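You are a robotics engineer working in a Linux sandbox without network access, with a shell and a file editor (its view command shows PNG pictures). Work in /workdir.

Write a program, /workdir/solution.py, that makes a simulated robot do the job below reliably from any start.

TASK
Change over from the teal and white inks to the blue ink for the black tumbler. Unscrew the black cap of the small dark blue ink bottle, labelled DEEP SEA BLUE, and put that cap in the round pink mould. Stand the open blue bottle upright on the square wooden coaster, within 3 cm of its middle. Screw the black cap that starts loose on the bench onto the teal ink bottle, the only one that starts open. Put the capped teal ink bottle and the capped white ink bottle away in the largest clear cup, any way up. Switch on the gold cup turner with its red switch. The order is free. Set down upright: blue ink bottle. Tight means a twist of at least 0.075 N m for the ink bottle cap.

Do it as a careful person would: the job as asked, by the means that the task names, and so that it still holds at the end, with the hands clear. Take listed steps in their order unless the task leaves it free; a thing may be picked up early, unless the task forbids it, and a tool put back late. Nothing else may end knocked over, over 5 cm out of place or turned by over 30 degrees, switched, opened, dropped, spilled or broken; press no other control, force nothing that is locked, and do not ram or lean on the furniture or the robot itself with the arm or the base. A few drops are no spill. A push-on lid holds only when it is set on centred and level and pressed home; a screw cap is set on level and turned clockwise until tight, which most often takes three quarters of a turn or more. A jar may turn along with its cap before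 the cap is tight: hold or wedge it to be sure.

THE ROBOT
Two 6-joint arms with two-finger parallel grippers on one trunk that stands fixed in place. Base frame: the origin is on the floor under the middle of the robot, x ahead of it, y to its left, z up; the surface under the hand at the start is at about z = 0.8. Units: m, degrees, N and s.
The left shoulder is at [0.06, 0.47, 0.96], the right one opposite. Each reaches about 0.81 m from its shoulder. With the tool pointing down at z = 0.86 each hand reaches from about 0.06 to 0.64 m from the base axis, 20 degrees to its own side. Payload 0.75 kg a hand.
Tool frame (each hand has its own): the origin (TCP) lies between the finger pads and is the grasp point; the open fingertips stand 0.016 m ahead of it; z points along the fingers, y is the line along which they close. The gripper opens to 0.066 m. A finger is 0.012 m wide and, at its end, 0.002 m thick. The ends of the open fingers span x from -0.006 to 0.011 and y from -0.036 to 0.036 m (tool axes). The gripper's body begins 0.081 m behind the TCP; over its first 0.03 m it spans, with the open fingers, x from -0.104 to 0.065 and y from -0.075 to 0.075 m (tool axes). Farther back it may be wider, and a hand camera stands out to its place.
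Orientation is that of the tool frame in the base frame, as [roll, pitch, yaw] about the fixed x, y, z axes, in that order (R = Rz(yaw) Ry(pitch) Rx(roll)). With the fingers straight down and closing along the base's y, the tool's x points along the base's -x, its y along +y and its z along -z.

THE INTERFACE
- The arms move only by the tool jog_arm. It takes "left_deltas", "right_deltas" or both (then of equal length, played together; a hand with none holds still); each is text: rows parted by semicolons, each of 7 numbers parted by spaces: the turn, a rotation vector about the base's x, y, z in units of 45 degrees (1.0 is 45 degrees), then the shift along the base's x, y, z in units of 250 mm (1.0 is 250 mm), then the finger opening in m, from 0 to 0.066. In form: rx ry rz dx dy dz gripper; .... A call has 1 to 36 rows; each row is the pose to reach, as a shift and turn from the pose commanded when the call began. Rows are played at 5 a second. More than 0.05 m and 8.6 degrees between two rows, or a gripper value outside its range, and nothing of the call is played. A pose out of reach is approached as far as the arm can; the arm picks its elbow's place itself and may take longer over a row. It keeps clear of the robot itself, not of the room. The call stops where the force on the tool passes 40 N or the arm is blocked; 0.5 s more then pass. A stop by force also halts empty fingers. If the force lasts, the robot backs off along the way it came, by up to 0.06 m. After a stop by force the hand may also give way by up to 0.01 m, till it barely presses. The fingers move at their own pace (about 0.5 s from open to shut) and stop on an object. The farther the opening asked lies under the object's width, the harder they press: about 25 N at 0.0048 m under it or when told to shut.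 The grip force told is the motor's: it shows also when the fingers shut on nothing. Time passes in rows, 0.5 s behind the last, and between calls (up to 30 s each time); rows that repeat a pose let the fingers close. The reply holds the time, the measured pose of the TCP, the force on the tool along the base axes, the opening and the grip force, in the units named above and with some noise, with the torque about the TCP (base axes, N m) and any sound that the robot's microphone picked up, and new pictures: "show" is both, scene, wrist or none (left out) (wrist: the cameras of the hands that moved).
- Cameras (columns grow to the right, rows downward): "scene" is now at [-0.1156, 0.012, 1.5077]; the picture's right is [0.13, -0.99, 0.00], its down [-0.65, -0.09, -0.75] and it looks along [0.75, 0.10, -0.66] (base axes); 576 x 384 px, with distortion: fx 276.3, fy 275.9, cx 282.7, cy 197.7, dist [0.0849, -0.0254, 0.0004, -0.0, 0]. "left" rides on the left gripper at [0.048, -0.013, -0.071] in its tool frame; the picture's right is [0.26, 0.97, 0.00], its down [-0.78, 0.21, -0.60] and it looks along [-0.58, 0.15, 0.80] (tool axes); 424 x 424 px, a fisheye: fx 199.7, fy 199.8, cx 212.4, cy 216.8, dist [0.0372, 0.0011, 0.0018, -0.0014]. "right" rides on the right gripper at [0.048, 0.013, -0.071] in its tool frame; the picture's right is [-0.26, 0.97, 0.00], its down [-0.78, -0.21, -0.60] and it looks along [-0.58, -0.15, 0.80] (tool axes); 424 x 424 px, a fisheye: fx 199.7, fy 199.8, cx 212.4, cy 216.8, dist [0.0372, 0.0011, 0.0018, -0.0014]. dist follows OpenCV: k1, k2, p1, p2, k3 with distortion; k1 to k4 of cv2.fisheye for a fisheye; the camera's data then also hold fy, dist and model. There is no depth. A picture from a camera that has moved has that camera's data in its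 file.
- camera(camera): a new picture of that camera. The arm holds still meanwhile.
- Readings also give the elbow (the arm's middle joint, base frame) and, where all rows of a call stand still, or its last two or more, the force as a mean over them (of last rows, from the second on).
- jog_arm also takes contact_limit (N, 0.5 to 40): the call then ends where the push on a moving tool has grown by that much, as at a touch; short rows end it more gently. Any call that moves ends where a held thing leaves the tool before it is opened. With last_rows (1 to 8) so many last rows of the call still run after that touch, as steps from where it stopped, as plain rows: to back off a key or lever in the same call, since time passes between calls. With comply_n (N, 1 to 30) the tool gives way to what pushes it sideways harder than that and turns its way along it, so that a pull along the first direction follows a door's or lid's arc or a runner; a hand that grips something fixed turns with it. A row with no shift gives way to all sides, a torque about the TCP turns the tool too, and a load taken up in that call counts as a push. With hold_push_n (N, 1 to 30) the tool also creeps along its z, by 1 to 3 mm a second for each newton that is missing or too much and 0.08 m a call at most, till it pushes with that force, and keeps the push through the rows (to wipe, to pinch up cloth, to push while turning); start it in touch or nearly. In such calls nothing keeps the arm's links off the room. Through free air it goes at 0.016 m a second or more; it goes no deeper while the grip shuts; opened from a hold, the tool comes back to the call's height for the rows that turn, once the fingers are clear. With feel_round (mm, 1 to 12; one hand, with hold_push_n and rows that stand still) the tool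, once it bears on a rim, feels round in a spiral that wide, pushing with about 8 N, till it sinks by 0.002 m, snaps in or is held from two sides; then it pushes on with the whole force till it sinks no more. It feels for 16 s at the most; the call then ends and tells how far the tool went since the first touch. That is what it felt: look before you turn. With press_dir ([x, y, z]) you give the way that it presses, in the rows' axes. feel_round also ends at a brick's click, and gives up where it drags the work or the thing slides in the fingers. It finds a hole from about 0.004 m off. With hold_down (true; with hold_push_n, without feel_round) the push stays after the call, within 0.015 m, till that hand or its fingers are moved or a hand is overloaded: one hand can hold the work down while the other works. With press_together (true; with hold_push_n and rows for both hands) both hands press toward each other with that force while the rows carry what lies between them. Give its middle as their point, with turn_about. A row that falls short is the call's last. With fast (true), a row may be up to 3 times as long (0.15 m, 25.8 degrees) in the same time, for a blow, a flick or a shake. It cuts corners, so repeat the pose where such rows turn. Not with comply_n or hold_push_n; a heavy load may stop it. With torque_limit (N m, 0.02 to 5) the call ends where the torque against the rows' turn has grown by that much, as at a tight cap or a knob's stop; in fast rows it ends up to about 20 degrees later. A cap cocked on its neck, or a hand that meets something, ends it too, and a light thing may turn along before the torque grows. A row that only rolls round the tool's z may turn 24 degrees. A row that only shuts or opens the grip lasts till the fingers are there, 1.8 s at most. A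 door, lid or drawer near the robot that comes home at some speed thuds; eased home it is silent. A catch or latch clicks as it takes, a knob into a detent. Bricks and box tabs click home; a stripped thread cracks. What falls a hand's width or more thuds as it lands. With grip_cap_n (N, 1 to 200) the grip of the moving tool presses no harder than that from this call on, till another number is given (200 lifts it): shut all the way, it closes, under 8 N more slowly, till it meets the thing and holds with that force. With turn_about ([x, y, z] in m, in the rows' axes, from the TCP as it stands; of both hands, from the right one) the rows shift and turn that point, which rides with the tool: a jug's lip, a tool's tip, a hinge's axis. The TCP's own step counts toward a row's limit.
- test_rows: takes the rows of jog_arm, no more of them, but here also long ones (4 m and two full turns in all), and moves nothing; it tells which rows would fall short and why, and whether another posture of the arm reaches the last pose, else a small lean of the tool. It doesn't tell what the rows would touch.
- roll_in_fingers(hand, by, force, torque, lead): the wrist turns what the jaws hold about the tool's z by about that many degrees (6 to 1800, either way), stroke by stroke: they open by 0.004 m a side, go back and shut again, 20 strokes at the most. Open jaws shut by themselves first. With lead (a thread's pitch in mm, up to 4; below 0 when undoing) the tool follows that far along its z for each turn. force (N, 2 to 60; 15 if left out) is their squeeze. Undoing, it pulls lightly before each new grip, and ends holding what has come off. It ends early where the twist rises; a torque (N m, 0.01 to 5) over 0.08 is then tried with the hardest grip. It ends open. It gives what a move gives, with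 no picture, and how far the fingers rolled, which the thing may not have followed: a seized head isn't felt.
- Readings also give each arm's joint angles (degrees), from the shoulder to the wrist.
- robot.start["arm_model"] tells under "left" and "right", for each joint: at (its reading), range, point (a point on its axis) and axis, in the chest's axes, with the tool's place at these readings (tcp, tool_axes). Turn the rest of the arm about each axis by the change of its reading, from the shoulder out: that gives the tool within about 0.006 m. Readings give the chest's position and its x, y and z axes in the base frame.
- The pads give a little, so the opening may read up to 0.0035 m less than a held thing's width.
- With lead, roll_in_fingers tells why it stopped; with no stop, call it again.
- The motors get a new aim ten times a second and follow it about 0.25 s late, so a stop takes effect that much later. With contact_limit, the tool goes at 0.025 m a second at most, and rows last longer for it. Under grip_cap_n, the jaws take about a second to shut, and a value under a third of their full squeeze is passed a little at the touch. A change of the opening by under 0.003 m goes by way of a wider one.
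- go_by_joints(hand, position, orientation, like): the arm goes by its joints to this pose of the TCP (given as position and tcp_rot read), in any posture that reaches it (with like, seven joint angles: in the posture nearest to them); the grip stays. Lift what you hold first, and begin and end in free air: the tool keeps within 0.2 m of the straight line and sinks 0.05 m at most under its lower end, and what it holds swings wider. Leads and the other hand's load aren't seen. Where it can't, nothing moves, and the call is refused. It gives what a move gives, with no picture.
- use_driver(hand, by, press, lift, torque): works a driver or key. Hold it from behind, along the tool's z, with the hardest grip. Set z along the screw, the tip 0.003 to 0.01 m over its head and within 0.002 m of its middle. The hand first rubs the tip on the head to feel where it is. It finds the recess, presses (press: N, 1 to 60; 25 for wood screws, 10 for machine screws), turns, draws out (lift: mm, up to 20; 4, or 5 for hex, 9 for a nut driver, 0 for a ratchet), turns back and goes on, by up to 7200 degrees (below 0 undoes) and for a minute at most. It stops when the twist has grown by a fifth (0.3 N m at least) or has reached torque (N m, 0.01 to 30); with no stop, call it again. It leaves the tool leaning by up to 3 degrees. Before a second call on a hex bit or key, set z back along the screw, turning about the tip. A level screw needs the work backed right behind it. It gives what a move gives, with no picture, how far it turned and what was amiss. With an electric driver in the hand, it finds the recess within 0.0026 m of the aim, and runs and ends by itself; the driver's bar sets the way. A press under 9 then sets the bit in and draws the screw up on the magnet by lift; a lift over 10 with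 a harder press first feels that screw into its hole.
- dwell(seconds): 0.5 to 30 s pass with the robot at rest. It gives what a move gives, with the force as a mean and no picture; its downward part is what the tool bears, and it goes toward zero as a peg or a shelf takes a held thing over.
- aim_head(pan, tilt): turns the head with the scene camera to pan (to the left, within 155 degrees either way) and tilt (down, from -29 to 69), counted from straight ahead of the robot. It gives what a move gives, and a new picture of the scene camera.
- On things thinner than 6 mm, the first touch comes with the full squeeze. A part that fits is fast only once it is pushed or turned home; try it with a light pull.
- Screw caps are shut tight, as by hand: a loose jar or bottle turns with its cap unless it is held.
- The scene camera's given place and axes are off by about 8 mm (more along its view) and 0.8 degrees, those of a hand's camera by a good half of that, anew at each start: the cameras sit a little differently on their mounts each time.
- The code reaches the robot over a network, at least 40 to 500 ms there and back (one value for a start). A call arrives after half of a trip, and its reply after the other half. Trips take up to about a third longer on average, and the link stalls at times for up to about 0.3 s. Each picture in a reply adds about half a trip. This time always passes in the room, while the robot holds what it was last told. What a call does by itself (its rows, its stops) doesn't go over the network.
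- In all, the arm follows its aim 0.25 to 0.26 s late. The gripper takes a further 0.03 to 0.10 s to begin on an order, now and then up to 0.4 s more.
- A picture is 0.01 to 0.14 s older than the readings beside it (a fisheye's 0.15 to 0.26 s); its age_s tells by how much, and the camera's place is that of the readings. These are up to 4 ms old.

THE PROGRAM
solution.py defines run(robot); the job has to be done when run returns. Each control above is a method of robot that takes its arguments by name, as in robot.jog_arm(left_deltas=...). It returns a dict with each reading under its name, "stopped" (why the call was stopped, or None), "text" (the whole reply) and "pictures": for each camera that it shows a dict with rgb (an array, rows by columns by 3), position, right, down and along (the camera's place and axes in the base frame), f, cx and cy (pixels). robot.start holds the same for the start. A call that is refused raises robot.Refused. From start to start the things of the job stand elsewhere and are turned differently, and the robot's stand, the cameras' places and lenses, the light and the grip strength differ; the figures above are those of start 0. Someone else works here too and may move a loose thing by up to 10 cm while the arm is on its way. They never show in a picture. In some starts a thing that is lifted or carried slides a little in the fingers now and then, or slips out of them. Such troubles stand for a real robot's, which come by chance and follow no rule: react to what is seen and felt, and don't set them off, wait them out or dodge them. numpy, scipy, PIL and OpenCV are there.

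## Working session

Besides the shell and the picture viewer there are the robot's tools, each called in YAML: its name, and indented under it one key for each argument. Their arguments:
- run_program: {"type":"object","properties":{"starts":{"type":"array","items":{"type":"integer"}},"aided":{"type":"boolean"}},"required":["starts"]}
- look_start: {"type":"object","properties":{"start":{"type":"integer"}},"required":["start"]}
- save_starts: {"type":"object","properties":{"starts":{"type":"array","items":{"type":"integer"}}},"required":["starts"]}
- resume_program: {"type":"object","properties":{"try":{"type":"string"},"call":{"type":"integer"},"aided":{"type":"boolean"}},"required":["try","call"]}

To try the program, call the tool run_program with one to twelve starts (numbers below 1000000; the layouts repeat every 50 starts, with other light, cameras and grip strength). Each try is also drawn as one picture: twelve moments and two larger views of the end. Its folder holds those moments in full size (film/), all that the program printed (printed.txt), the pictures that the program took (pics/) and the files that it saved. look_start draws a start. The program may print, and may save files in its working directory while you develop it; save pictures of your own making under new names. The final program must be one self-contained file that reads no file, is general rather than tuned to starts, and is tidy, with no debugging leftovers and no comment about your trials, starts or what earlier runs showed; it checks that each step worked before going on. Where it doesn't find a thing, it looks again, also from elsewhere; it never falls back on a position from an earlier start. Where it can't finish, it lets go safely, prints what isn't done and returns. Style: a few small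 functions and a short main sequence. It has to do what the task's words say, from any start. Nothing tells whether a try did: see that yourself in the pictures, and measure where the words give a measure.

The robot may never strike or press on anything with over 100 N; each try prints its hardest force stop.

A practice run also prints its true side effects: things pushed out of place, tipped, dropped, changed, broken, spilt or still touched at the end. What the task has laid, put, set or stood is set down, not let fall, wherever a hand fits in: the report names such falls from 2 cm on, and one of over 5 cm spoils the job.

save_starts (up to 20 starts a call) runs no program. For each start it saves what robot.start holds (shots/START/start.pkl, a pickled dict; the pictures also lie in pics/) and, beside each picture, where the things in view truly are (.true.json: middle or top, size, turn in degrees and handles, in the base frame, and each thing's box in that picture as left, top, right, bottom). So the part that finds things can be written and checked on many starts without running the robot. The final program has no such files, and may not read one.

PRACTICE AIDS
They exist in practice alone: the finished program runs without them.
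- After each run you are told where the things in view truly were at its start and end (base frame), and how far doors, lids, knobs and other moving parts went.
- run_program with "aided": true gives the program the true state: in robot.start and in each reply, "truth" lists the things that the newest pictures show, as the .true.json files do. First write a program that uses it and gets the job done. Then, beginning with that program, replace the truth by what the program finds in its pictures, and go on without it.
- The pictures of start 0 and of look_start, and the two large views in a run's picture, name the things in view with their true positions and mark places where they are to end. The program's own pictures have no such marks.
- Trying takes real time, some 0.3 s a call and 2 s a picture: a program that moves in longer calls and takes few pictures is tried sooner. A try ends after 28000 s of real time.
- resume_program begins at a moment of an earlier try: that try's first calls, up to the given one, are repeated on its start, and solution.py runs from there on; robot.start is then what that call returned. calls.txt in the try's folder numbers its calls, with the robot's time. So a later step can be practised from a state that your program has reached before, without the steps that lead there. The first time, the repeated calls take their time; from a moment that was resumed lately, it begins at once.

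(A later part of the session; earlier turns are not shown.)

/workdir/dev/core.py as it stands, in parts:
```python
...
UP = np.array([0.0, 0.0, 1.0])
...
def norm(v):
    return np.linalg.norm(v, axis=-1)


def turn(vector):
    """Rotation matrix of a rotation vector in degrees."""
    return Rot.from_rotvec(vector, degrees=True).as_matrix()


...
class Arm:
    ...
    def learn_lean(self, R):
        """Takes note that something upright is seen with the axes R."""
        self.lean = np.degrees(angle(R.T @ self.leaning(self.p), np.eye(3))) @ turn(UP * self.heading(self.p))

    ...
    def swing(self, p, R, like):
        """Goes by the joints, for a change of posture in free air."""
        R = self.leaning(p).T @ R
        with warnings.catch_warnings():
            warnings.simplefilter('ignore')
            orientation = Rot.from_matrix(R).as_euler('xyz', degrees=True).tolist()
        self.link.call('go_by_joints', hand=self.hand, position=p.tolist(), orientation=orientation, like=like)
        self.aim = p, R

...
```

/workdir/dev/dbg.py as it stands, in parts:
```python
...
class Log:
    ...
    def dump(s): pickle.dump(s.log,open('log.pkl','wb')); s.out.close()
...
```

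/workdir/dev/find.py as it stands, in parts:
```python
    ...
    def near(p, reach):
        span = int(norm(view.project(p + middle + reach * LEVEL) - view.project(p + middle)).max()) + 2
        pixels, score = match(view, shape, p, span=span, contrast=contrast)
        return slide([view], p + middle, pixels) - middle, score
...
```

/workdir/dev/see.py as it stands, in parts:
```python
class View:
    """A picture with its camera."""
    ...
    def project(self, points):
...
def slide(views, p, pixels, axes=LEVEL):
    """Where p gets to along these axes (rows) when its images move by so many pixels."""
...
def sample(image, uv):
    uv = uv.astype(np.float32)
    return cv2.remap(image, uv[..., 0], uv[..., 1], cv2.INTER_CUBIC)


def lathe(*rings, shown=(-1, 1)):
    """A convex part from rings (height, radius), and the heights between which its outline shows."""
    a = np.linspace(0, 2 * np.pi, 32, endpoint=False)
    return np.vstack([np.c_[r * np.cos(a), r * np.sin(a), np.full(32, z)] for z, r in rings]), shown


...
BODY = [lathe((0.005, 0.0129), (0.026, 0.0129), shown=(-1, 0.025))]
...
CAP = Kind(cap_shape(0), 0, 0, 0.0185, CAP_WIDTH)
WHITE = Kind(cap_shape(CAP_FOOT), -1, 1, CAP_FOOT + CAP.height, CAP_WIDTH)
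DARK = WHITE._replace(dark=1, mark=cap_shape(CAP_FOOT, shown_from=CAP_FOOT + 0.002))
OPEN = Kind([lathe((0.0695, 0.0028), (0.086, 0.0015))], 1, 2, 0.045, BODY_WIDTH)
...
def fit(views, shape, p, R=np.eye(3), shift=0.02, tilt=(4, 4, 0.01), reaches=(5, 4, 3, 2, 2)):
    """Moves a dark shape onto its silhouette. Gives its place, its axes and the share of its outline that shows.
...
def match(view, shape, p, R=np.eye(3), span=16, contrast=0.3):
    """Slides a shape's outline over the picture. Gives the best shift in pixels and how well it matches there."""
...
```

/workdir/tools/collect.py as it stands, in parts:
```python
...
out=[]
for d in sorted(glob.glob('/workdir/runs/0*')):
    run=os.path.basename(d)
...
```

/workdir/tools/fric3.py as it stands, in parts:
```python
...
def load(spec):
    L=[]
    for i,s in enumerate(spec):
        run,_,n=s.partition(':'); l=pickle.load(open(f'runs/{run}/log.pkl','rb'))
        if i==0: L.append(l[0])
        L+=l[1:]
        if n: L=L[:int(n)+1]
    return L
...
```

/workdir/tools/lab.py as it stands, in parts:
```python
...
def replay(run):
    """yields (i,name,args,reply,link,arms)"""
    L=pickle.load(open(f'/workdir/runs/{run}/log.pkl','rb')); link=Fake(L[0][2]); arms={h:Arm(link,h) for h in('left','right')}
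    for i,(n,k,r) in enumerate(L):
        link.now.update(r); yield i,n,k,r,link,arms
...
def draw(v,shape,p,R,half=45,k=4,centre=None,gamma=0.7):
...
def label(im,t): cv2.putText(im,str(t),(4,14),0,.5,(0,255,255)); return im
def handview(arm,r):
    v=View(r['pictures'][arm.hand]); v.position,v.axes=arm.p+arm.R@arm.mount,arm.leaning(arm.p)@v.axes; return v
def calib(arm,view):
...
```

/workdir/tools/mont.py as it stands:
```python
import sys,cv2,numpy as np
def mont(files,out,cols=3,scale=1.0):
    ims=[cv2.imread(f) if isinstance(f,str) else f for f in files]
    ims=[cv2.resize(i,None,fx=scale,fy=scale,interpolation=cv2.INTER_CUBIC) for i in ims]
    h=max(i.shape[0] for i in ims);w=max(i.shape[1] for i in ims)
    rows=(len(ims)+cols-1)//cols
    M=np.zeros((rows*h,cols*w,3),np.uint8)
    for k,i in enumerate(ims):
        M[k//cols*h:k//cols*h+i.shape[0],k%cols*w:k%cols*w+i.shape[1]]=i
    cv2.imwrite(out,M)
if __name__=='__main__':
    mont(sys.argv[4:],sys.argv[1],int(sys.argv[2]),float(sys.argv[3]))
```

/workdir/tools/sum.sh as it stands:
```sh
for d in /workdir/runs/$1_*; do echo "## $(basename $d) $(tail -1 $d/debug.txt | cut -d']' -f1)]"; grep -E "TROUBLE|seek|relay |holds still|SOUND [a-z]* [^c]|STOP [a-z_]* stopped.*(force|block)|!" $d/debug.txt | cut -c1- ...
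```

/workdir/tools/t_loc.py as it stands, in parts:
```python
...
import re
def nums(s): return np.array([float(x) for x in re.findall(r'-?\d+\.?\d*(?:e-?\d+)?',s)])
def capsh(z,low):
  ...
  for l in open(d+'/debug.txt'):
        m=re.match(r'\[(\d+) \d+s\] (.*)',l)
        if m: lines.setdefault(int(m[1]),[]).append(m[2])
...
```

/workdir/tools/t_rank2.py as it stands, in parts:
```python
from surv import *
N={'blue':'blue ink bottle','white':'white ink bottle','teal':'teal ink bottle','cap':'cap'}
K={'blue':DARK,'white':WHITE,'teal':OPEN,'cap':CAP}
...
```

```bash
cd /workdir; sh tools/sum.sh 029 110; awk '/===== put_cap_on_teal/{f=1} f' runs/029_start51/debug.txt | cut -c1-210 | sed -n 1,95p
```

```text
## 029_start10 [266 381s]
h 0.62 h 0.99 row 7 
## 029_start12 [324 500s]
[161 241s] relay right 0.0 [ 0.4486 -0.0771  0.7973] [0.33   0.02   0.7973] True
[182 279s] seek failed open [0.33   0.02   0.7973]
[191 292s] seek failed open [0.3886 0.0762 0.8   ]
[191 292s] TROUBLE it was not found
h 0.8 h 0.94 row 9 
## 029_start13 [297 564s]
[163 302s] relay right 5.0 [ 0.4484 -0.0285  0.7995] [0.33   0.02   0.7995] True
h 0.58 h 0.97 row 9 
## 029_start28 [277 388s]
h 0.59 h 0.99 row 7 
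## 029_start29 [271 422s]
h 0.7 h 0.9 row 9 
## 029_start51 [349 621s]
[168 297s] relay left 0.0 [ 0.3578 -0.0161  0.8011] [0.33   0.02   0.8011] True
[225 395s] TROUBLE the cap caught on the neck
[233 410s] STOP jog_arm stopped in row 18 (left hand): the force on the tool passed its limit at 58 N (the rea
[233 410s] TROUBLE stopped in row 18 (left hand): the force on the tool passed its limit at 58 N (the readings
[239 421s] STOP jog_arm stopped in row 17 (left hand): the force on the tool passed its limit at 48 N (the rea
[239 421s] TROUBLE stopped in row 17 (left hand): the force on the tool passed its limit at 48 N (the readings
[265 474s] seek failed open [0.3291 0.1829 0.8   ]
[268 478s] seek failed open [0.3085 0.1273 0.8   ]
[268 478s] TROUBLE it was not found
[285 508s] seek failed open [0.3313 0.181  0.8   ]
[289 514s] seek failed open [0.3084 0.1287 0.8   ]
[289 514s] TROUBLE it was not found
[304 540s] seek failed open [0.3294 0.1823 0.8   ]
[307 545s] seek failed open [0.3107 0.1286 0.8   ]
[307 545s] TROUBLE it was not found
[324 574s] seek failed open [0.3269 0.1819 0.8   ]
[328 581s] seek failed open [0.3101 0.128  0.8   ]
[328 581s] TROUBLE it was not found
[331 581s] NOT DONE! put_cap_on_teal
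[331 581s] NOT DONE! tighten_teal_cap
[331 581s] NOT DONE! put_teal_in_cup
h 0.59 
## 029_start53 [312 484s]
[172 265s] relay left 10.0 [0.4897 0.0711 0.7981] [0.45   0.12   0.7981] True
h 0.68 h 0.99 row 7 
## 029_start54 [471 678s]
[23 27s] TROUBLE stopped in row 8 (left hand): the held thing left the tool; the commanded pose is now the mea
[35 43s] seek failed white [ 0.2935 -0.0833  0.8   ]
[43 58s] seek failed white [0.2805 0.1363 0.8   ]
[43 58s] TROUBLE it was not found
[72 110s] seek failed white [ 0.3019 -0.0869  0.8   ]
[79 124s] seek failed white [0.2878 0.1314 0.8   ]
[79 124s] TROUBLE it was not found
[166 252s] TROUBLE it slid in the fingers
[337 490s] relay left 0.0 [ 0.3417 -0.0322  0.8013] [0.31   0.01   0.8013] True
h 0.6 h 0.98 row 6 
## 029_start56 [263 374s]
h 0.79 h 0.96 row 7 
## 029_start58 [319 448s]
[174 239s] relay left 0.0 [0.3861 0.0111 0.7997] [0.36   0.04   0.7997] True
h 0.67 h 0.99 row 7 
## 029_start61 [262 377s]
h 0.39 h 0.98 row 6 
## 029_start64 [282 486s]
h 0.53 h 0.98 row 10 
[145 257s] ===== put_cap_on_teal
[151 272s] search open [ 0.3563 -0.0202  0.8   ] 0.78
[155 278s] search open [ 0.3563 -0.02    0.8   ] 0.86
[157 281s] locate [ 0.3578 -0.0161  0.7991] seen lean [-2.8  1.  -0. ] score 0.68 mark 1.0 body 0.87 open ('true', [4.2, 6.1])
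[160 286s]   track drift [0.2 0.  0. ] off [-0.6  0.1 80.9] 0.98
[162 289s]   track drift [ 1.1 -0.8  0. ] off [-1.9  0.9 54.9] 0.67
[164 292s]   track drift [-0.  -0.4  0. ] off [ 1.  -0.  51.2] 0.6
[166 294s]   track drift [-1.1  1.4  0. ] off [ 0.9 -1.  45.2] 0.42
[167 297s] take open roll 0 width 0.0263 foot [ 3.8 -0.  45.2] force 33.0
[168 297s] taken | tcp [ 0.36  -0.019  0.846] roll -0 w 0.0263 Fz 5.8 Mz -0.05 | teal  [0.363, -0.01, 0.843] tilt 0 yaw 66
[168 297s] relay left 0.0 [ 0.3578 -0.0161  0.8011] [0.33   0.02   0.8011] True
[173 308s]   touch -6.0 [ 0.2 -0.9 -0.9] [ 2.4 -5.6  7.3]
[179 318s] relayed | tcp [0.333 0.017 0.932] roll -0 w 0.0392 Fz 3.9 Mz -0.01 | teal  [0.335, 0.026, 0.843] tilt 0 yaw 65
[183 325s] search open [0.3299 0.018  0.8011] 0.93
[185 328s] locate [0.3309 0.0195 0.7992] seen lean [-0.7  0.7 -0. ] score 0.75 mark 1.0 body 0.94 open ('true', [4.1, 6.5])
[187 330s]   track drift [ 0.3 -0.6 -0. ] off [ -0.6   0.2 134.7] 0.85
[190 335s]   track drift [-0.4 -0.3  0. ] off [  1.   -0.3 110.8] 0.83
[192 338s]   track drift [ 0.1 -0.1  0. ] off [-0.3  1.1 91.6] 0.79
[198 349s] search cap [0.3159 0.1234 0.8   ] 1.0
[200 352s] locate [0.3117 0.1243 0.7977] seen lean [-0.4 -2.5 -0. ] score 0.99 mark 1.0 body 0.92 cap ('true', [8.3, 5.7])
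[203 358s]   track drift [ 3.  -1.4  0.9] off [-3.   0.9 51.5] 0.87
[205 361s]   track drift [ 0.8  0.2 -0.1] off [-0.6 -0.2 31.5] 0.77
[207 364s]   track drift [ 0.2 -0.4  0.2] off [-0.4  0.  22.5] 0.71
[209 366s]   track drift [ 0.1  0.3 -0.3] off [-0.3 -0.1 18.9] 0.75
[210 369s] take cap roll -130 width 0.0212 foot [ 2.4 -0.  18.9] force 32.8
[211 369s] taken | tcp [0.316 0.125 0.821] roll -129 w 0.0212 Fz 0.5 Mz -0.04 | cap [0.319, 0.13, 0.818] tilt 4
[219 384s]   track drift [ 0.4 -0.4 -0. ] off [  0.    0.3 134.4] 0.8
[221 389s]   near [-0.2 -0.1 21.9]
[223 392s] pushed [ 0.6 -1.1 11. ] | tcp [0.332 0.019 0.887] roll -160 w 0.0207 Fz 5.7 Mz -0.01 | teal  [0.335, 0.025, 0.843] tilt 0 yaw 65 cap [1, -1, 40] tilt 1 rel 231
[225 395s] pushed [ 1.3 -1.7 10. ] | tcp [0.332 0.019 0.886] roll -160 w 0.0207 Fz 18.7 Mz -0.01 | teal  [0.336, 0.025, 0.843] tilt 1 yaw 65 cap [1, -1, 40] tilt 2 rel 230
[225 395s] TROUBLE the cap caught on the neck
[226 395s] then | tcp [0.332 0.019 0.886] roll -160 w 0.0207 Fz 18.7 Mz -0.01 | teal  [0.336, 0.025, 0.843] tilt 0 yaw 65 cap [1, -1, 39] tilt 3 rel 230
[227 395s] then | tcp [ 0.3   -0.47   1.117] roll -0 w 0.0333 Fz -0.4 Mz -0.04 |
[228 395s] ===== put_cap_on_teal
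[233 410s] STOP jog_arm stopped in row 18 (left hand): the force on the tool passed its limit at 58 N (the readings are from after the stop); the commanded pose is now the measured one
[233 410s] TROUBLE stopped in row 18 (left hand): the force on the tool passed its limit at 58 N (the readings are from after the stop); the commanded pose is now the measured one
[234 410s] then | tcp [0.318 0.116 0.873] roll -130 w 0.0208 Fz -1.9 Mz -0.01 | teal  [0.321, 0.123, 0.844] tilt 6 yaw 39 cap [1, -3, 32] tilt 6 rel 228
[235 410s] then | tcp [ 0.3   -0.47   1.117] roll -0 w 0.0333 Fz -0.1 Mz 0.02 |
[236 410s] ===== put_cap_on_teal
[239 421s] STOP jog_arm stopped in row 17 (left hand): the force on the tool passed its limit at 48 N (the readings are from after the stop); the commanded pose is now the measured one
[239 421s] TROUBLE stopped in row 17 (left hand): the force on the tool passed its limit at 48 N (the readings are from after the stop); the commanded pose is now the measured one
[240 421s] then | tcp [0.314 0.115 0.873] roll -131 w 0.0208 Fz 0.7 Mz 0.12 | teal  [0.318, 0.125, 0.845] tilt 17 yaw 42 cap [-1, -9, 31] tilt 17 rel 227
[241 421s] then | tcp [ 0.3   -0.47   1.117] roll -0 w 0.0333 Fz 0.4 Mz 0.02 |
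[242 421s] ===== put_cap_on_teal
[247 437s]   touch -6.0 [ 1.9 -0.7 -0.6] [ 1.6 -1.1 17.1]
[262 469s] search open [0.3276 0.1637 0.8   ] 0.59
[265 474s] search open [0.3198 0.136  0.8   ] 0.49
[265 474s] seek failed open [0.3291 0.1829 0.8   ]
[268 478s] search open [0.3699 0.0817 0.8   ] 0.47
[268 478s] seek failed open [0.3085 0.1273 0.8   ]
[268 478s] TROUBLE it was not found
[269 478s] then | tcp [0.309 0.128 0.93 ] roll -70 w 0.066 Fz 1.3 Mz -0.04 | teal  [0.328, 0.147, 0.814] tilt 91 yaw -18 cap [-9, -31, -1] tilt 91 rel 59
[270 478s] then | tcp [ 0.3   -0.47   1.117] roll -0 w 0.0333 Fz -0.5 Mz 0.03 |
[271 478s] ===== put_cap_on_teal
[280 500s] search open [0.328  0.1637 0.8   ] 0.62
[283 505s] search open [0.3193 0.1361 0.8   ] 0.51
[285 508s] locate [0.3197 0.1377 0.7995] seen lean [-0.9 -0.4 -0. ] score 0.0 mark 0.13 body 0.55 open ('true', [8.3, 9.3])
[285 508s] seek failed open [0.3313 0.181  0.8   ]
[289 514s] search open [0.3703 0.0807 0.8   ] 0.45
[289 514s] seek failed open [0.3084 0.1287 0.8   ]
[289 514s] TROUBLE it was not found
[290 514s] then | tcp [0.309 0.128 0.93 ] roll -70 w 0.066 Fz -1.1 Mz 0.03 | teal  [0.328, 0.147, 0.814] tilt 91 yaw -18 cap [-9, -31, -1] tilt 91 rel 59
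[291 514s] then | tcp [ 0.3   -0.47   1.117] roll -0 w 0.0333 Fz -0.5 Mz 0.0 |
[292 514s] ===== put_cap_on_teal
[301 536s] search open [0.3283 0.1643 0.8   ] 0.6
[304 540s] search open [0.3193 0.1368 0.8   ] 0.48
[304 540s] seek failed open [0.3294 0.1823 0.8   ]
[307 545s] search open [0.3721 0.0814 0.8   ] 0.45
[307 545s] seek failed open [0.3107 0.1286 0.8   ]
[307 545s] TROUBLE it was not found
[308 545s] then | tcp [0.311 0.128 0.93 ] roll -70 w 0.066 Fz 1.8 Mz 0.01 | teal  [0.328, 0.147, 0.814] tilt 91 yaw -18 cap [-9, -31, -1] tilt 91 rel 59
[309 545s] then | tcp [ 0.3   -0.47   1.117] roll -0 w 0.0333 Fz 0.2 Mz 0.0 |
[310 545s] ===== put_cap_on_teal
[319 567s] search open [0.3271 0.1632 0.8   ] 0.55
[322 571s] search open [0.3197 0.1359 0.8   ] 0.52
[324 574s] locate [0.3186 0.137  0.7997] seen lean [-0.6 -0.7 -0. ] score 0.0 mark 0.08 body 0.57 open ('true', [9.4, 10.0])
[324 574s] seek failed open [0.3269 0.1819 0.8   ]
[328 581s] search open [0.37  0.082 0.8  ] 0.46
[328 581s] seek failed open [0.3101 0.128  0.8   ]
[328 581s] TROUBLE it was not found
[329 581s] then | tcp [0.309 0.128 0.929] roll -70 w 0.066 Fz -3.0 Mz 0.03 | teal  [0.328, 0.147, 0.814] tilt 91 yaw -18 cap [-9, -31, -1] tilt 91 rel 59
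[330 581s] then | tcp [ 0.3   -0.47   1.117] roll -0 w 0.0333 Fz 0.4 Mz 0.01 |
[331 581s] NOT DONE! put_cap_on_teal
[331 581s] NOT DONE! tighten_teal_cap
[331 581s] NOT DONE! put_teal_in_cup
[334 590s] ===== switch_on
[335 591s] switch [0.657 0.266 0.945] 0.89
[340 604s] switch [0.652  0.2493 0.945 ] 0.93 31.0
[344 611s] switch [0.6493 0.252  0.945 ] 0.9 31.0
[346 613s] switch [0.6505 0.2528 0.945 ] 0.94 30.0
[349 621s] SOUND heard click
[349 621s]   press [-1.   0.6  3.6]
```

```bash
cd /workdir && for d in runs/02[5789]*; do grep -E "pushed|spun" $d/debug.txt | sed -E "s/^\[[0-9]+ [0-9]+s\] //; s/\| tcp \[[^]]*\] roll -?[0-9]+ w//; s/Mz -?[0-9.]+ \| teal  \[[^]]*\]//; s/yaw -?[0-9]+//; s/  +/ /g" | awk -v d=$(basename $d) '{printf "%s%s", (NR==1||p~/spun/||(p~/pushed/&&pp~/pushed/&&$0~/pushed/&&0)? "\n" substr(d,1,3) "_" substr(d,10) " " : " || "), $0; pp=p; p=$0}'; done | sed -E 's/pushed //g; s/ tilt / t/g' | cut -c1-420
```

```text
025_14 [ 0. 1.4 58.2] 0.0201 Fz 11.6 t1 cap [0, 0, 32] t1 rel 203 || spun [ 1. 0.8 55.5] 0.0201 Fz 15.0 t0 cap [0, 0, 30] t0 rel 249
025_16 [-0.5 0.7 58.1] 0.0203 Fz 13.7 t1 cap [0, 0, 32] t1 rel 291 || spun [ 0.7 -0.7 55.4] 0.0198 Fz 15.6 t0 cap [0, 0, 30] t1 rel 337
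025_17 [ 0.6 0.9 57.2] 0.0208 Fz 14.7 t0 cap [0, 0, 32] t0 rel 126 || spun [ 1.8 0.5 54.9] 0.0208 Fz 18.2 t0 cap [0, 0, 30] t1 rel 169
025_18 [ 0. 0.6 56.3] 0.0207 Fz 13.7 t1 cap [0, -1, 32] t1 rel 330 || spun [ 0.8 1.1 54. ] 0.0207 Fz 15.5 t1 cap [0, -1, 30] t1 rel 14
025_19 [-0.3 1.1 56.7] 0.0206 Fz 13.5 t0 cap [1, 0, 32] t0 rel 142 || spun [ 0.9 1. 54. ] 0.0203 Fz 14.6 t1 cap [1, 0, 30] t1 rel 181
025_2 [ 0.3 -0.1 57.4] 0.02 Fz 18.1 t1 cap [0, 0, 32] t1 rel 268 || spun [ 1. 0.1 54.9] 0.02 Fz 17.7 t1 cap [0, 0, 30] t1 rel 312
025_20 [ 0. 0.8 57.4] 0.0208 Fz 13.9 t1 cap [0, 0, 32] t1 rel 146 || spun [ 1. 0.7 55.2] 0.0208 Fz 12.5 t0 cap [0, 0, 30] t0 rel 189
025_21 [ 2.3 -4.9 69.5] 0.0199 Fz 23.8 t1 cap [2, -6, 45] t6 rel 204 || [ 1.5 -6.5 68.3] 0.02 Fz 22.0 t1 cap [1, -8, 45] t11 rel 205 || [ 1.5 -2.8 65. ] 0.02 Fz 14.1 t2 cap [1, -3, 41] t10 rel 205 || [ 0.8 0.2 58.2] 0.0203 Fz 15.5 t0 cap [1, 1, 32] t1 rel 355 || spun [ 2.8 -0.2 55.7] 0.0199 Fz 16.8 t0 cap [0, 0, 30] t1 rel 38
027_16 [-0.3 -0.1 7.3] 0.0201 Fz 2.1 t0 cap [-1, 0, 37] t2 rel 290 || [ 0.2 -0.2 2.7] 0.0201 Fz 16.7 t0 cap [0, 0, 32] t0 rel 290 || spun [ 1. -0.5 55.4] 0.0199 Fz 18.1 t0 cap [0, 0, 30] t0 rel 334
027_20 [ 0.4 -0.9 9.7] 0.0206 Fz 4.0 t0 cap [0, -2, 40] t1 rel 145 || [ 1.3 -1.2 8.3] 0.0206 Fz 19.6 t1 cap [1, -1, 40] t2 rel 145 || spun [ 1.9 1.2 54.1] 0.0207 Fz 15.7 t0 cap [0, 0, 30] t0 rel 190
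027_22 [ 1.3 -2.7 15.3] 0.0206 Fz 9.2 t1 cap [2, -4, 46] t1 rel 145 || [-0.3 -0.7 6.8] 0.0207 Fz 0.5 t1 cap [0, -1, 37] t2 rel 145 || [-0.3 -0.2 1.7] 0.0207 Fz 15.4 t1 cap [-1, -1, 32] t1 rel 145 || spun [ 2.2 -0.4 54.3] 0.0207 Fz 15.8 t1 cap [-1, 0, 30] t2 rel 193
027_23 [ 1.1 -3.3 12. ] 0.0206 Fz 6.9 t1 cap [1, -2, 40] t1 rel 94 || [ 0.4 -0.7 8.8] 0.0209 Fz 5.7 t0 cap [0, -1, 40] t1 rel 45 || [ 0.3 -1.9 8.1] 0.0209 Fz 16.1 t1 cap [0, -2, 40] t3 rel 45 || spun [ 1. -0.7 53.7] 0.0209 Fz 14.0 t1 cap [0, 0, 30] t1 rel 92
027_24 [ 0.5 -0.6 9.5] 0.0207 Fz 5.5 t0 cap [1, -2, 40] t2 rel 69 || [-0.5 0.6 1.4] 0.0208 Fz 17.3 t0 cap [0, 0, 32] t0 rel 70 || spun [ 0.3 -0.4 55.2] 0.0208 Fz 15.4 t1 cap [0, 0, 30] t1 rel 114
027_25 [ 0.6 -1.5 11. ] 0.02 Fz 8.5 t0 cap [1, -2, 40] t1 rel 276 || [0.3 1.1 2.2] 0.02 Fz 12.8 t0 cap [0, 0, 32] t0 rel 276 || spun [ 1.2 0.1 55.9] 0.02 Fz 13.9 t1 cap [-1, 0, 30] t1 rel 321
027_26 [0.2 0.6 7.1] 0.0202 Fz 1.6 t1 cap [0, 0, 36] t2 rel 204 || [-1.9 0.3 3.2] 0.0202 Fz 17.9 t1 cap [0, 0, 32] t1 rel 204 || spun [-1. -0.5 55.8] 0.0202 Fz 18.8 t0 cap [0, 0, 30] t0 rel 247
028_0 [ 0.1 -1.5 10.3] 0.0206 Fz 5.1 t0 cap [1, -1, 40] t2 rel 294 || [-0.4 -0.2 1.5] 0.0201 Fz 12.7 t0 cap [0, 0, 32] t0 rel 300 || spun [ 1.1 -0.1 54.9] 0.0201 Fz 16.7 t0 cap [-1, 0, 30] t1 rel 344
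028_21 [ 0.4 -0.9 9.7] 0.0207 Fz 4.7 t0 cap [1, -1, 40] t1 rel 342 || [0.7 0.4 1.6] 0.0205 Fz 14.9 t0 cap [0, 0, 32] t0 rel 345 || spun [ 1.8 0.1 55.2] 0.0201 Fz 18.3 t1 cap [0, 0, 30] t1 rel 29
028_25 [ 0.7 -1.4 10.4] 0.0197 Fz 9.2 t1 cap [1, -2, 40] t2 rel 275 || [-0.5 0.7 1.8] 0.0197 Fz 8.9 t0 cap [0, 0, 32] t0 rel 275 || spun [ 0.1 0.9 55.3] 0.0197 Fz 13.6 t1 cap [0, -1, 30] t1 rel 319
028_27 [0.1 1.1 6.5] 0.0205 Fz -2.5 t0 cap [0, 0, 39] t1 rel 120 || [-0. 0.5 0.2] 0.0205 Fz 17.4 t1 cap [0, -1, 32] t1 rel 120 || spun [ 0.5 0.9 53.4] 0.0203 Fz 15.1 t1 cap [-1, 0, 30] t1 rel 162
028_28 [0.1 0.1 7.4] 0.0209 Fz 0.7 t1 cap [-1, 0, 37] t2 rel 251 || [-0.1 0.7 2.1] 0.0208 Fz 16.7 t1 cap [0, 0, 32] t1 rel 250 || spun [ 2.1 1.1 55.8] 0.0208 Fz 15.0 t1 cap [0, 0, 30] t1 rel 294
028_29 [-0.2 0.2 7.7] 0.021 Fz 1.7 t0 cap [-1, -1, 38] t4 rel 12 || [0.4 0.8 1.6] 0.0209 Fz 9.1 t3 cap [-1, -1, 33] t3 rel 10 || spun [ 3.3 0. 55.5] 0.0209 Fz 14.0 t2 cap [0, -1, 30] t2 rel 60
028_7 [-0.1 -0.1 10.8] 0.0206 Fz 1.6 t1 cap [1, -2, 41] t0 rel 157 || [-0.4 0.7 1.5] 0.0202 Fz 12.5 t0 cap [1, 0, 32] t0 rel 161 || spun [ 0.7 0.8 54.8] 0.0204 Fz 16.4 t0 cap [0, 0, 30] t1 rel 204
028_9 [ 1.8 -4.2 16. ] 0.02 Fz 9.6 t0 cap [2, -4, 46] t1 rel 323 || [ 0.4 -1.3 10.3] 0.0201 Fz 7.0 t0 cap [0, -2, 40] t1 rel 323 || [-1.4 -1.4 1.8] 0.0199 Fz 14.1 t2 cap [0, -1, 32] t2 rel 321 || spun [-0. -0.6 55.4] 0.0199 Fz 14.9 t1 cap [0, 0, 30] t1 rel 5
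029_10 [ 0. 0.4 10.6] 0.0208 Fz 1.2 t1 cap [0, 0, 40] t1 rel 189 || [-1.1 1.1 2.2] 0.0208 Fz 17.2 t1 cap [0, 0, 32] t1 rel 188 || spun [-0.3 0.1 56.2] 0.0208 Fz 16.8 t0 cap [0, 0, 30] t0 rel 232
029_12 [ 0.4 -1.1 9.5] 0.02 Fz 8.0 t0 cap [-1, -2, 40] t1 rel 146 || [ 0.5 -1.6 8.6] 0.0196 Fz 21.5 t1 cap [0, -2, 40] t2 rel 147 || spun [ 0.6 -0.5 54.7] 0.0198 Fz 14.1 t1 cap [0, 0, 30] t1 rel 194
029_13 [0.1 0.6 7.8] 0.021 Fz -1.9 t0 cap [0, 0, 35] t0 rel 142 || [0.5 0.1 4.6] 0.0206 Fz 18.9 t1 cap [1, 0, 32] t1 rel 142 || spun [ 0.9 0.3 56.5] 0.0205 Fz 17.9 t0 cap [0, 0, 30] t0 rel 188
029_28 [ 0.1 -0.2 6.3] 0.0209 Fz 2.3 t1 cap [-1, 0, 36] t2 rel 251 || [0.6 0.5 2.3] 0.0208 Fz 17.9 t1 cap [-1, 0, 32] t1 rel 251 || spun [ 2.8 1.3 56. ] 0.0208 Fz 18.1 t1 cap [-1, 0, 30] t1 rel 295
029_29 [-0.2 -0.8 9. ] 0.0205 Fz 0.3 t1 cap [0, -1, 40] t3 rel 23 || [-0.8 1.7 0.9] 0.0202 Fz 15.4 t2 cap [0, -1, 32] t2 rel 21 || spun [ 3.1 1.3 54.3] 0.0201 Fz 14.7 t1 cap [0, 0, 30] t2 rel 77
029_51 [ 0.6 -1.1 11. ] 0.0207 Fz 5.7 t0 cap [1, -1, 40] t1 rel 231 || [ 1.3 -1.7 10. ] 0.0207 Fz 18.7 t1 cap [1, -1, 40] t2 rel 230
029_53 [ 1. -1. 9.4] 0.021 Fz 7.3 t0 cap [1, -1, 40] t1 rel 322 || [-0.4 0.3 0.5] 0.0209 Fz 12.0 t0 cap [0, 0, 32] t0 rel 320 || spun [ 0.3 0.4 53.5] 0.0209 Fz 14.8 t0 cap [0, 0, 30] t0 rel 2
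029_54 [-0.6 -1.9 10.6] 0.0205 Fz 7.2 t1 cap [-1, 0, 40] t3 rel 23 || [-0.2 1.1 2.4] 0.0204 Fz 16.5 t1 cap [-1, -1, 32] t1 rel 19 || spun [ 2.3 1.6 54.3] 0.0199 Fz 12.6 t1 cap [0, 0, 30] t1 rel 57
029_56 [ 0.2 -0. 9.7] 0.0201 Fz 2.2 t1 cap [0, 0, 40] t1 rel 279 || [0.3 0.1 1. ] 0.0196 Fz 16.5 t1 cap [-1, 0, 32] t1 rel 278 || spun [ 1.3 -0.1 54.5] 0.0196 Fz 18.8 t1 cap [0, 0, 30] t1 rel 322
029_58 [ 0.3 -1.3 9.9] 0.0204 Fz 2.4 t1 cap [1, -1, 40] t2 rel 128 || [ 0.4 -2.4 8.3] 0.0203 Fz 18.1 t2 cap [0, -2, 40] t4 rel 130 || spun [ 0.5 -0.5 54.1] 0.0198 Fz 13.1 t1 cap [-1, 0, 30] t1 rel 175
029_61 [-0.7 -0.6 8.5] 0.0206 Fz -1.3 t1 cap [0, -1, 38] t2 rel 2 || [-0.6 0.8 2.5] 0.0205 Fz 14.1 t1 cap [0, 0, 32] t1 rel 2 || spun [ 0.9 -0.7 55. ] 0.0202 Fz 17.3 t2 cap [-1, -1, 30] t2 rel 41
029_64 [-0.1 0.1 8.1] 0.021 Fz 1.5 t1 cap [0, 0, 37] t1 rel 146 || [0.3 0.2 2.9] 0.021 Fz 15.8 t1 cap [0, 0, 32] t1 rel 147 || spun [ 1.6 0.4 56.6] 0.021 Fz 17.7 t0 cap [0, 0, 30] t0 rel 190
```

```bash
cd /workdir && sed -n '/===== put_cap_on_teal/,/TROUBLE/p' runs/029_start12/debug.txt | cut -c1-170 | sed -n 1,24p; echo; sed -n '4,/===== loosen/p' runs/029_start54/debug.txt | grep -v "track drift" | cut -c1-220
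```

```text
[141 212s] ===== put_cap_on_teal
[148 226s] search open [ 0.4544 -0.0811  0.8   ] 0.92
[150 228s] locate [ 0.4486 -0.0771  0.7933] seen lean [-1.  -2.8 -0. ] score 0.78 mark 1.0 body 0.93 open ('true', [1.4, -5.9])
[153 232s]   track drift [ 0.2 -1.4 -0. ] off [-0.5  0.9 80.7] 0.95
[155 235s]   track drift [ 0.5 -0.4  0. ] off [-0.4  0.3 54.7] 0.9
[157 237s]   track drift [ 0.4 -0.2  0. ] off [-1.   0.1 49.5] 0.76
[159 239s]   track drift [ 0.3 -0.   0. ] off [-1.3 -0.1 44.3] 0.7
[160 241s] take open roll 0 width 0.0264 foot [ 1.3 -0.  44.3] force 33.5
[161 241s] taken | tcp [ 0.451 -0.076  0.842] roll -0 w 0.0264 Fz 1.1 Mz -0.02 | teal  [0.451, -0.083, 0.843] tilt 0 yaw -130
[161 241s] relay right 0.0 [ 0.4486 -0.0771  0.7973] [0.33   0.02   0.7973] True
[166 251s]   touch -6.0 [ 0.3  1.3 -0.5] [-2.7 -4.5  3.6]
[172 260s] relayed | tcp [0.331 0.023 0.929] roll 0 w 0.0392 Fz 0.3 Mz -0.01 | teal  [0.333, 0.015, 0.843] tilt 0 yaw -114
[180 277s] search open [0.3427 0.0156 0.7973] 0.7
[182 279s] locate [0.3506 0.005  0.8084] seen lean [ 6.2  4.6 -0. ] score 0.57 mark 0.3 body 0.96 open ('true', [-17.6, 10.0])
[182 279s] seek failed open [0.33   0.02   0.7973]
[186 285s] search open [0.3374 0.0275 0.8   ] 0.97
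[189 289s] search open [0.3426 0.0175 0.8   ] 0.61
[191 292s] locate [0.3416 0.0128 0.8014] seen lean [ 2.6 -0.2  0. ] score 0.58 mark 0.33 body 0.98 open ('true', [-8.6, 2.2])
[191 292s] seek failed open [0.3886 0.0762 0.8   ]
[191 292s] TROUBLE it was not found
[194 292s] ===== put_cap_on_teal
[203 312s] search open [0.3419 0.0195 0.8   ] 0.7
[205 314s] locate [0.3322 0.0146 0.7932] seen lean [ 2.2 -5.5 -0. ] score 0.84 mark 1.0 body 1.0 open ('true', [0.8, 0.4])
[207 316s]   track drift [ 1.9 -3.6 -0. ] off [ -1.    3.5 136. ] 0.93

[4 3s] ===== put_white_in_cup
[9 12s] search white [0.2969 0.2479 0.8   ] 0.94
[11 14s] locate [0.2989 0.2485 0.7983] seen lean [-0.5  1.4 -0. ] score 0.86 mark 0.99 body 0.32 white ('true', [1.1, 1.5])
[21 25s] take white roll 90 width 0.0209 foot [ 2.9 -0.  74.8] force 32.5
[22 25s] taken | tcp [0.298 0.249 0.876] roll 90 w 0.0209 Fz 3.7 Mz 0.03 | white [0.301, 0.25, 0.843] tilt 1 yaw -90 cap [0, -1, 30] tilt 1 rel 0
[23 27s] STOP jog_arm stopped in row 8 (left hand): the held thing left the tool; the commanded pose is now the measured one
[23 27s] TROUBLE stopped in row 8 (left hand): the held thing left the tool; the commanded pose is now the measured one
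[24 27s] then | tcp [0.3   0.248 0.992] roll 90 w 0.0001 Fz -2.8 Mz -0.01 |
[25 27s] then | tcp [ 0.3   -0.47   1.158] roll 0 w 0.0659 Fz -0.5 Mz 0.03 |
[26 27s] ===== put_white_in_cup
[33 41s] search white [ 0.3004 -0.0945  0.8   ] 0.87
[35 43s] locate [ 0.298  -0.1044  0.7988] seen lean [ 8.2 -2.1 -0.2] score 0.62 mark 0.94 body 0.58 white None
[35 43s] seek failed white [ 0.2935 -0.0833  0.8   ]
[43 58s] search white [0.2456 0.0825 0.8   ] 0.44
[43 58s] seek failed white [0.2805 0.1363 0.8   ]
[43 58s] TROUBLE it was not found
[44 58s] then | tcp [0.28  0.136 0.929] roll 0 w 0.066 Fz -0.8 Mz 0.02 | cap [0.32, 0.13, 0.817] tilt 0
[45 58s] then | tcp [ 0.303 -0.47   1.114] roll -0 w 0.0659 Fz 0.7 Mz 0.03 |
[46 58s] ===== put_white_in_cup
[50 66s] strays [[0.324, 0.143, 0.8]]
[54 74s] lying [0.2902 0.1523 0.8008] 315 roll 170 0.61 0.38
[57 81s] lying [0.3026 0.1587 0.8006] 297 roll -169 0.61 0.64
[61 90s] lying [0.3146 0.1595 0.8008] 274 roll -144 0.56 0.42
[70 108s] search white [ 0.2998 -0.0948  0.8   ] 0.76
[72 110s] locate [ 0.2969 -0.0958  0.7958] seen lean [ 0.9 -2.9 -0.1] score 0.64 mark 0.99 body 0.88 white None
[72 110s] seek failed white [ 0.3019 -0.0869  0.8   ]
[79 124s] search white [0.2946 0.1371 0.8   ] 0.37
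[79 124s] seek failed white [0.2878 0.1314 0.8   ]
[79 124s] TROUBLE it was not found
[80 124s] then | tcp [0.288 0.132 0.928] roll 0 w 0.066 Fz -3.7 Mz -0.03 | cap [0.32, 0.13, 0.817] tilt 0
[81 124s] then | tcp [ 0.304 -0.47   1.114] roll -0 w 0.0659 Fz 2.6 Mz 0.06 |
[82 124s] ===== put_white_in_cup
[86 131s] strays [[0.317, 0.146, 0.8]]
[90 140s] lying [0.239  0.2098 0.8028] 215 roll -90 0.67 0.78
[94 147s] lying [0.2387 0.209  0.8017] 216 roll -91 0.87 0.92
[96 149s] lying [0.2388 0.2093 0.8018] 215 roll -91 0.91 0.91
[110 165s] take white roll -90.65557623292682 width 0.0254 foot [ 1.9  0.  17.6] force 32.7
[111 165s] taken | tcp [0.245 0.213 0.82 ] roll -90 w 0.0254 Fz 0.4 Mz -0.06 | white [0.237, 0.206, 0.814] tilt 91 yaw -56 cap [-25, -16, -1] tilt 91 rel 0
[111 165s] spot [0.37  0.24  0.802]
[118 180s]   touch -6.0 [ 1.2 -1.4 -1.3] [ 1.5 -2.8 10.6]
[124 189s] slanted [-1.5  0.9 -0.5] | tcp [0.372 0.238 0.825] roll 0 w 0.0268 Fz -0.3 Mz -0.07 | white [0.361, 0.238, 0.815] tilt 92 yaw -127 cap [-22, 20, -1] tilt 92 rel 0
[129 202s]   touch -6.0 [ 2.8 -1.2  0.2] [-2.9  1.3  9.8]
[130 202s] stood up | tcp [0.368 0.245 0.834] roll 173 w 0.0267 Fz 9.8 Mz 0.13 | white [0.372, 0.233, 0.843] tilt 2 yaw -10 cap [1, 1, 30] tilt 2 rel 0
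[136 212s] left | tcp [0.368 0.245 0.935] roll 172 w 0.0397 Fz -5.0 Mz -0.03 | white [0.371, 0.232, 0.843] tilt 0 yaw -10 cap [0, 0, 30] tilt 0 rel 0
[145 228s] search white [0.3677 0.2307 0.8   ] 0.98
[148 232s] search white [0.3671 0.2309 0.8   ] 0.97
[150 234s] locate [0.3694 0.2317 0.7979] seen lean [-0.8  1.4 -0. ] score 0.75 mark 0.99 body 0.1 white ('true', [1.6, 0.3])
[162 246s] take white roll 90 width 0.0208 foot [ 2.2 -0.  74. ] force 32.3
[163 246s] taken | tcp [0.37  0.231 0.875] roll 90 w 0.0208 Fz 1.4 Mz -0.02 | white [0.371, 0.232, 0.843] tilt 0 yaw -10 cap [0, 0, 30] tilt 0 rel 0
[166 252s] TROUBLE it slid in the fingers
[167 252s] then | tcp [0.472 0.207 0.99 ] roll 90 w 0.0096 Fz 0.0 Mz 0.03 | white [0.474, 0.208, 0.932] tilt 1 yaw -10 cap [0, -1, 30] tilt 1 rel 0 in cup [0.486, 0.223, 0.845]
[168 252s] then | tcp [ 0.3   -0.47   1.116] roll 0 w 0.0659 Fz -0.3 Mz 0.04 |
[169 252s] ===== put_white_in_cup
[173 262s]   touch -6.0 [ 4.1 -1.4  8.7] [ 3.7 -1.4 21.9]
[187 286s] search white [0.3732 0.23   0.8   ] 0.92
[189 288s] locate [0.3758 0.23   0.7984] seen lean [-0.8  1.9 -0. ] score 0.88 mark 1.0 body 0.31 white ('true', [0.2, 1.0])
[199 299s] take white roll 80 width 0.0202 foot [ 2.8 -0.  75.2] force 33.7
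[200 299s] taken | tcp [0.374 0.23  0.876] roll 80 w 0.0202 Fz -0.1 Mz 0.02 | white [0.376, 0.231, 0.843] tilt 0 yaw -11 cap [0, 0, 30] tilt 0 rel 0
[205 306s] above [0.4713 0.2139 0.8   ] 0.92
[207 308s]   cup [0.3 1.  0. ] 1.0
[209 311s]   cup [1.  0.6 0. ] 1.0
[211 313s]   cup [-0.6  0.2  0. ] 1.0
[213 317s]   touch -6.0 [ 2.3 -0.1  2.8] [ 5.5 -1.9 12.1]
[214 317s] in cup | tcp [0.464 0.199 0.88 ] roll 90 w 0.0198 Fz 12.1 Mz -0.06 | white [0.465, 0.2, 0.847] tilt 1 yaw -17 cap [0, -1, 30] tilt 1 rel 0 in cup [0.473, 0.213, 0.845]
[220 326s] let go | tcp [0.468 0.199 0.93 ] roll 90 w 0.033 Fz 2.5 Mz -0.06 | white [0.466, 0.199, 0.847] tilt 0 yaw -18 cap [0, 0, 30] tilt 0 rel 0 in cup [0.473, 0.212, 0.845]
[221 326s]   cup [ 1.6 -3.1  0. ] 0.99
[222 326s] stands [ 0.1 -1.5  0. ] 0.96
[225 332s] ===== loosen_blue_cap
```

```bash
cd /workdir/tools && cat > collect_loc.py <<'EOF'
from lab import *
import re
def nums(s): return np.array([float(x) for x in re.findall(r'-?\d+\.?\d*(?:e-?\d+)?',s)])
out=[]
for d in sorted(glob.glob('/workdir/runs/0*')):
    run=os.path.basename(d); lines={}
    if int(run[:3])<int(sys.argv[1]) or not os.path.exists(d+'/log.pkl'): continue
    for l in open(d+'/debug.txt'):
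        m=re.match(r'\[(\d+) \d+s\] (.*)',l)
        if m: lines.setdefault(int(m[1]),[]).append(m[2])
    for i,n,k,r,link,arms in replay(run):
        if n=='go_by_joints': arms[k['hand']].lean=np.zeros(3)
        if k.get('tag') in('locate','locate2'):
            a=arms[k['camera']]; v=handview(a,r); look=dict(pic=r['pictures'][a.hand],position=v.position,axes=v.axes)
            if k['tag']=='locate': first=look
        for l in lines.get(i,[]):
            if l.startswith('calib'):
                a=arms[l.split()[1]]; a.mount=a.mount+nums(l)[:3]/1000
            elif l.startswith('locate'):
                v=nums(l); p=k['p']; near=[t for t in r['truth'] if 'ink bottle' in t['name'] and norm((np.array(t['centre'])-p)[:2])<.04]
                near.sort(key=lambda t:t['centre'][2])
                out.append(dict(run=run,i=i,kind=k['name'],p=p,looks=[first,look],old=v[3:9],true=near[0] if near else None,tcp=a.p))
                if v[6]>.5 and not any('seek failed' in x for x in lines[i]): a.learn_lean(turn(v[3:6]))
pickle.dump(out,open('/workdir/view/locs.pkl','wb')); print(len(out))
EOF
python3 collect_loc.py 27
cat > t_loc2.py <<'EOF'
from lab import *
import time
L=pickle.load(open('/workdir/view/locs.pkl','rb'))
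K=dict(cap=CAP,white=WHITE,dark=DARK,open=OPEN)
def mk(l):
    v=View(l['pic']); v.position,v.axes=l['position'],l['axes']; return v
def old(views,kind,p):
    shape = kind.mark + BODY * (kind.dark > 0)
    p, R, _ = fit(views[:1], shape, p, shift=(0.02, 0.02, 0.002), tilt=(2, 2, 0.01))
    return fit(views, shape, p, R, reaches=(10, 8, 6, 4, 3, 2, 2))
def new(views,kind,p):
    shape = kind.mark + BODY * (kind.dark > 0)
    middle=kind.mark[0][0].mean(0)
    top=slide(views,p+middle,[match(view,kind.mark,p,span=14)[0] for view in views],np.eye(3))
    R=np.eye(3)
    if kind.dark>0:
        low=BODY[0][0].mean(0); low=slide(views,p+low,[match(view,BODY,p,span=14)[0] for view in views],np.eye(3))
        R=Rot.align_vectors([top-low],[UP])[0].as_matrix()
    return fit(views, shape, top-R@middle, R, reaches=(6, 4, 3, 2, 2))
def desc(views,kind,p,R,s):
    m,b=(max(match(view, part, p, R, 1)[1] for view in views) for part in (kind.mark, BODY))
    b8=max(match(view, BODY, p, R, 10)[1] for view in views)
    return s,m,b,b8,Rot.from_matrix(R).as_rotvec(degrees=True)[:2].round(1)
if __name__=='__main__':
  B={}
  for l in L:
    views=[mk(x) for x in l['looks']]; kind=K[l['kind']]
    a=desc(views,kind,*old(views,kind,l['p'])); b=desc(views,kind,*new(views,kind,l['p']))
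    name=l['true']['name'][:5] if l['true'] else None
    B.setdefault((l['kind'],name),[]).append(round(float(a[3]),2))
    if abs(a[0]-b[0])>.04 or norm(a[4]-b[4])>.8 or a[1]<.9: print(l['run'],l['i'],l['kind'],name,'| %.2f %.2f %.2f %.2f %s'%a,'| %.2f %.2f %.2f %.2f %s'%b)
  for k,v in B.items(): print(k,len(v),sorted(v)[:4],sorted(v)[-4:])
EOF
python3 t_loc2.py
```

```text
147
027_start20 149 open teal  | 0.63 1.00 1.00 1.00 [-0.4 -1.9] | 0.70 1.00 0.88 1.00 [-4.7 -1.8]
027_start21 15 white teal  | 0.41 0.68 0.05 0.10 [-11.7 -16.1] | 0.33 0.36 0.13 0.74 [-8.3 -4.6]
027_start22 171 open teal  | 0.71 1.00 0.99 0.99 [1.2 0.5] | 0.74 1.00 0.74 0.99 [-1.4  2.6]
027_start23 174 cap teal  | 0.51 0.64 0.52 0.75 [  4.4 -15. ] | 0.49 0.62 0.51 0.74 [  3.9 -14.5]
027_start23 289 cap ink b | 0.86 1.00 0.93 0.93 [2.2 0.2] | 0.85 1.00 0.90 0.90 [1.9 1.3]
027_start24 155 cap ink b | 1.00 1.00 0.91 0.92 [-0.1 -1.1] | 1.00 1.00 0.90 0.92 [-0.6 -0.2]
027_start26 114 dark teal  | 0.48 0.82 0.86 0.86 [ 11.3 -10. ] | 0.50 0.68 0.79 0.91 [ 2. -1.]
028_start0 202 cap ink b | 0.90 1.00 0.89 0.91 [-2.6 -1.1] | 0.91 1.00 0.93 0.96 [-1.5 -0.7]
028_start29 198 cap white | 0.85 0.98 0.63 0.76 [-0.9  3.6] | 0.20 0.56 0.42 0.75 [-7.8  1.4]
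028_start29 243 cap white | 0.83 0.99 0.62 0.76 [-0.6  3.9] | 0.22 0.65 0.47 0.76 [-8.6  0.9]
029_start12 182 open teal  | 0.57 0.31 0.96 0.96 [6.1 4.5] | 0.43 1.00 0.86 0.86 [5.8 9.9]
029_start51 285 open ink b | 0.00 0.12 0.55 0.55 [-0.9 -0.5] | 0.23 0.09 0.46 0.46 [ 4.6 -0.9]
029_start51 324 open ink b | 0.00 0.08 0.57 0.57 [-0.5 -0.7] | 0.23 0.12 0.47 0.47 [ 5.  -1.2]
029_start54 35 white blue  | 0.60 0.96 0.60 0.98 [ 7.1 -2.3] | 0.54 0.95 0.93 0.95 [ 1.8 -0.5]
029_start54 72 white blue  | 0.61 0.99 0.94 1.00 [ 0.9 -2.4] | 0.65 0.99 0.91 1.00 [ 0.5 -3.4]
029_start54 375 cap ink b | 1.00 1.00 0.96 0.99 [-2.3  1.4] | 1.00 1.00 0.90 0.92 [-3.   0.8]
('white', 'white') 31 [0.36, 0.37, 0.38, 0.4] [0.63, 0.78, 0.82, 0.91]
('dark', 'blue ') 28 [0.93, 0.93, 0.94, 0.95] [0.99, 0.99, 0.99, 1.0]
('open', 'teal ') 46 [0.85, 0.87, 0.89, 0.91] [0.99, 1.0, 1.0, 1.0]
('cap', 'ink b') 33 [0.83, 0.86, 0.87, 0.87] [0.97, 0.98, 0.99, 0.99]
('white', 'teal ') 1 [0.1] [0.1]
('cap', 'teal ') 1 [0.75] [0.75]
('dark', 'teal ') 1 [0.86] [0.86]
('cap', 'white') 2 [0.76, 0.76] [0.76, 0.76]
('open', 'ink b') 2 [0.55, 0.57] [0.55, 0.57]
('white', 'blue ') 2 [0.98, 1.0] [0.98, 1.0]
```

```bash
cd /workdir/tools && cat > t_loc3.py <<'EOF'
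from t_loc2 import *
B={}; ims=[]
for l in L:
    if l['kind']=='cap': continue
    views=[mk(x) for x in l['looks']]; kind=K[l['kind']]
    p,R,s=old(views,kind,l['p']); name=l['true']['name'][:5] if l['true'] else None
    def shade(view):
        inside,around=(sample(view.grey,view.project(p+lathe(ring)[0]@R.T)[None]) for ring in ((0.012,0.006),(0,0.03)))
        return np.median(inside)/np.percentile(around,70)
    r=[shade(v) for v in views]
    B.setdefault((l['kind'],name),[]).append(round(float(np.mean(r)),2))
    if name=='white' and len(ims)<12: ims+=[label(draw(v,kind.mark,p,R,half=(35,45),k=3),'%.2f'%x) for v,x in zip(views,r)]
for k,v in B.items(): print(k,len(v),sorted(v)[:5],sorted(v)[-5:])
mont(ims,'/workdir/view/a.png',6,1)
EOF
python3 t_loc3.py
```

```text
('white', 'white') 31 [0.56, 0.58, 0.6, 0.61, 0.63] [0.74, 0.74, 0.74, 0.76, 0.76]
('dark', 'blue ') 28 [0.27, 0.27, 0.28, 0.28, 0.28] [0.32, 0.33, 0.35, 0.36, 0.37]
('open', 'teal ') 46 [0.29, 0.3, 0.3, 0.3, 0.3] [0.42, 0.42, 0.48, 0.48, 0.5]
('white', 'teal ') 1 [0.92] [0.92]
('dark', 'teal ') 1 [0.65] [0.65]
('open', 'ink b') 2 [0.78, 0.79] [0.78, 0.79]
('white', 'blue ') 2 [0.25, 0.27] [0.25, 0.27]
```

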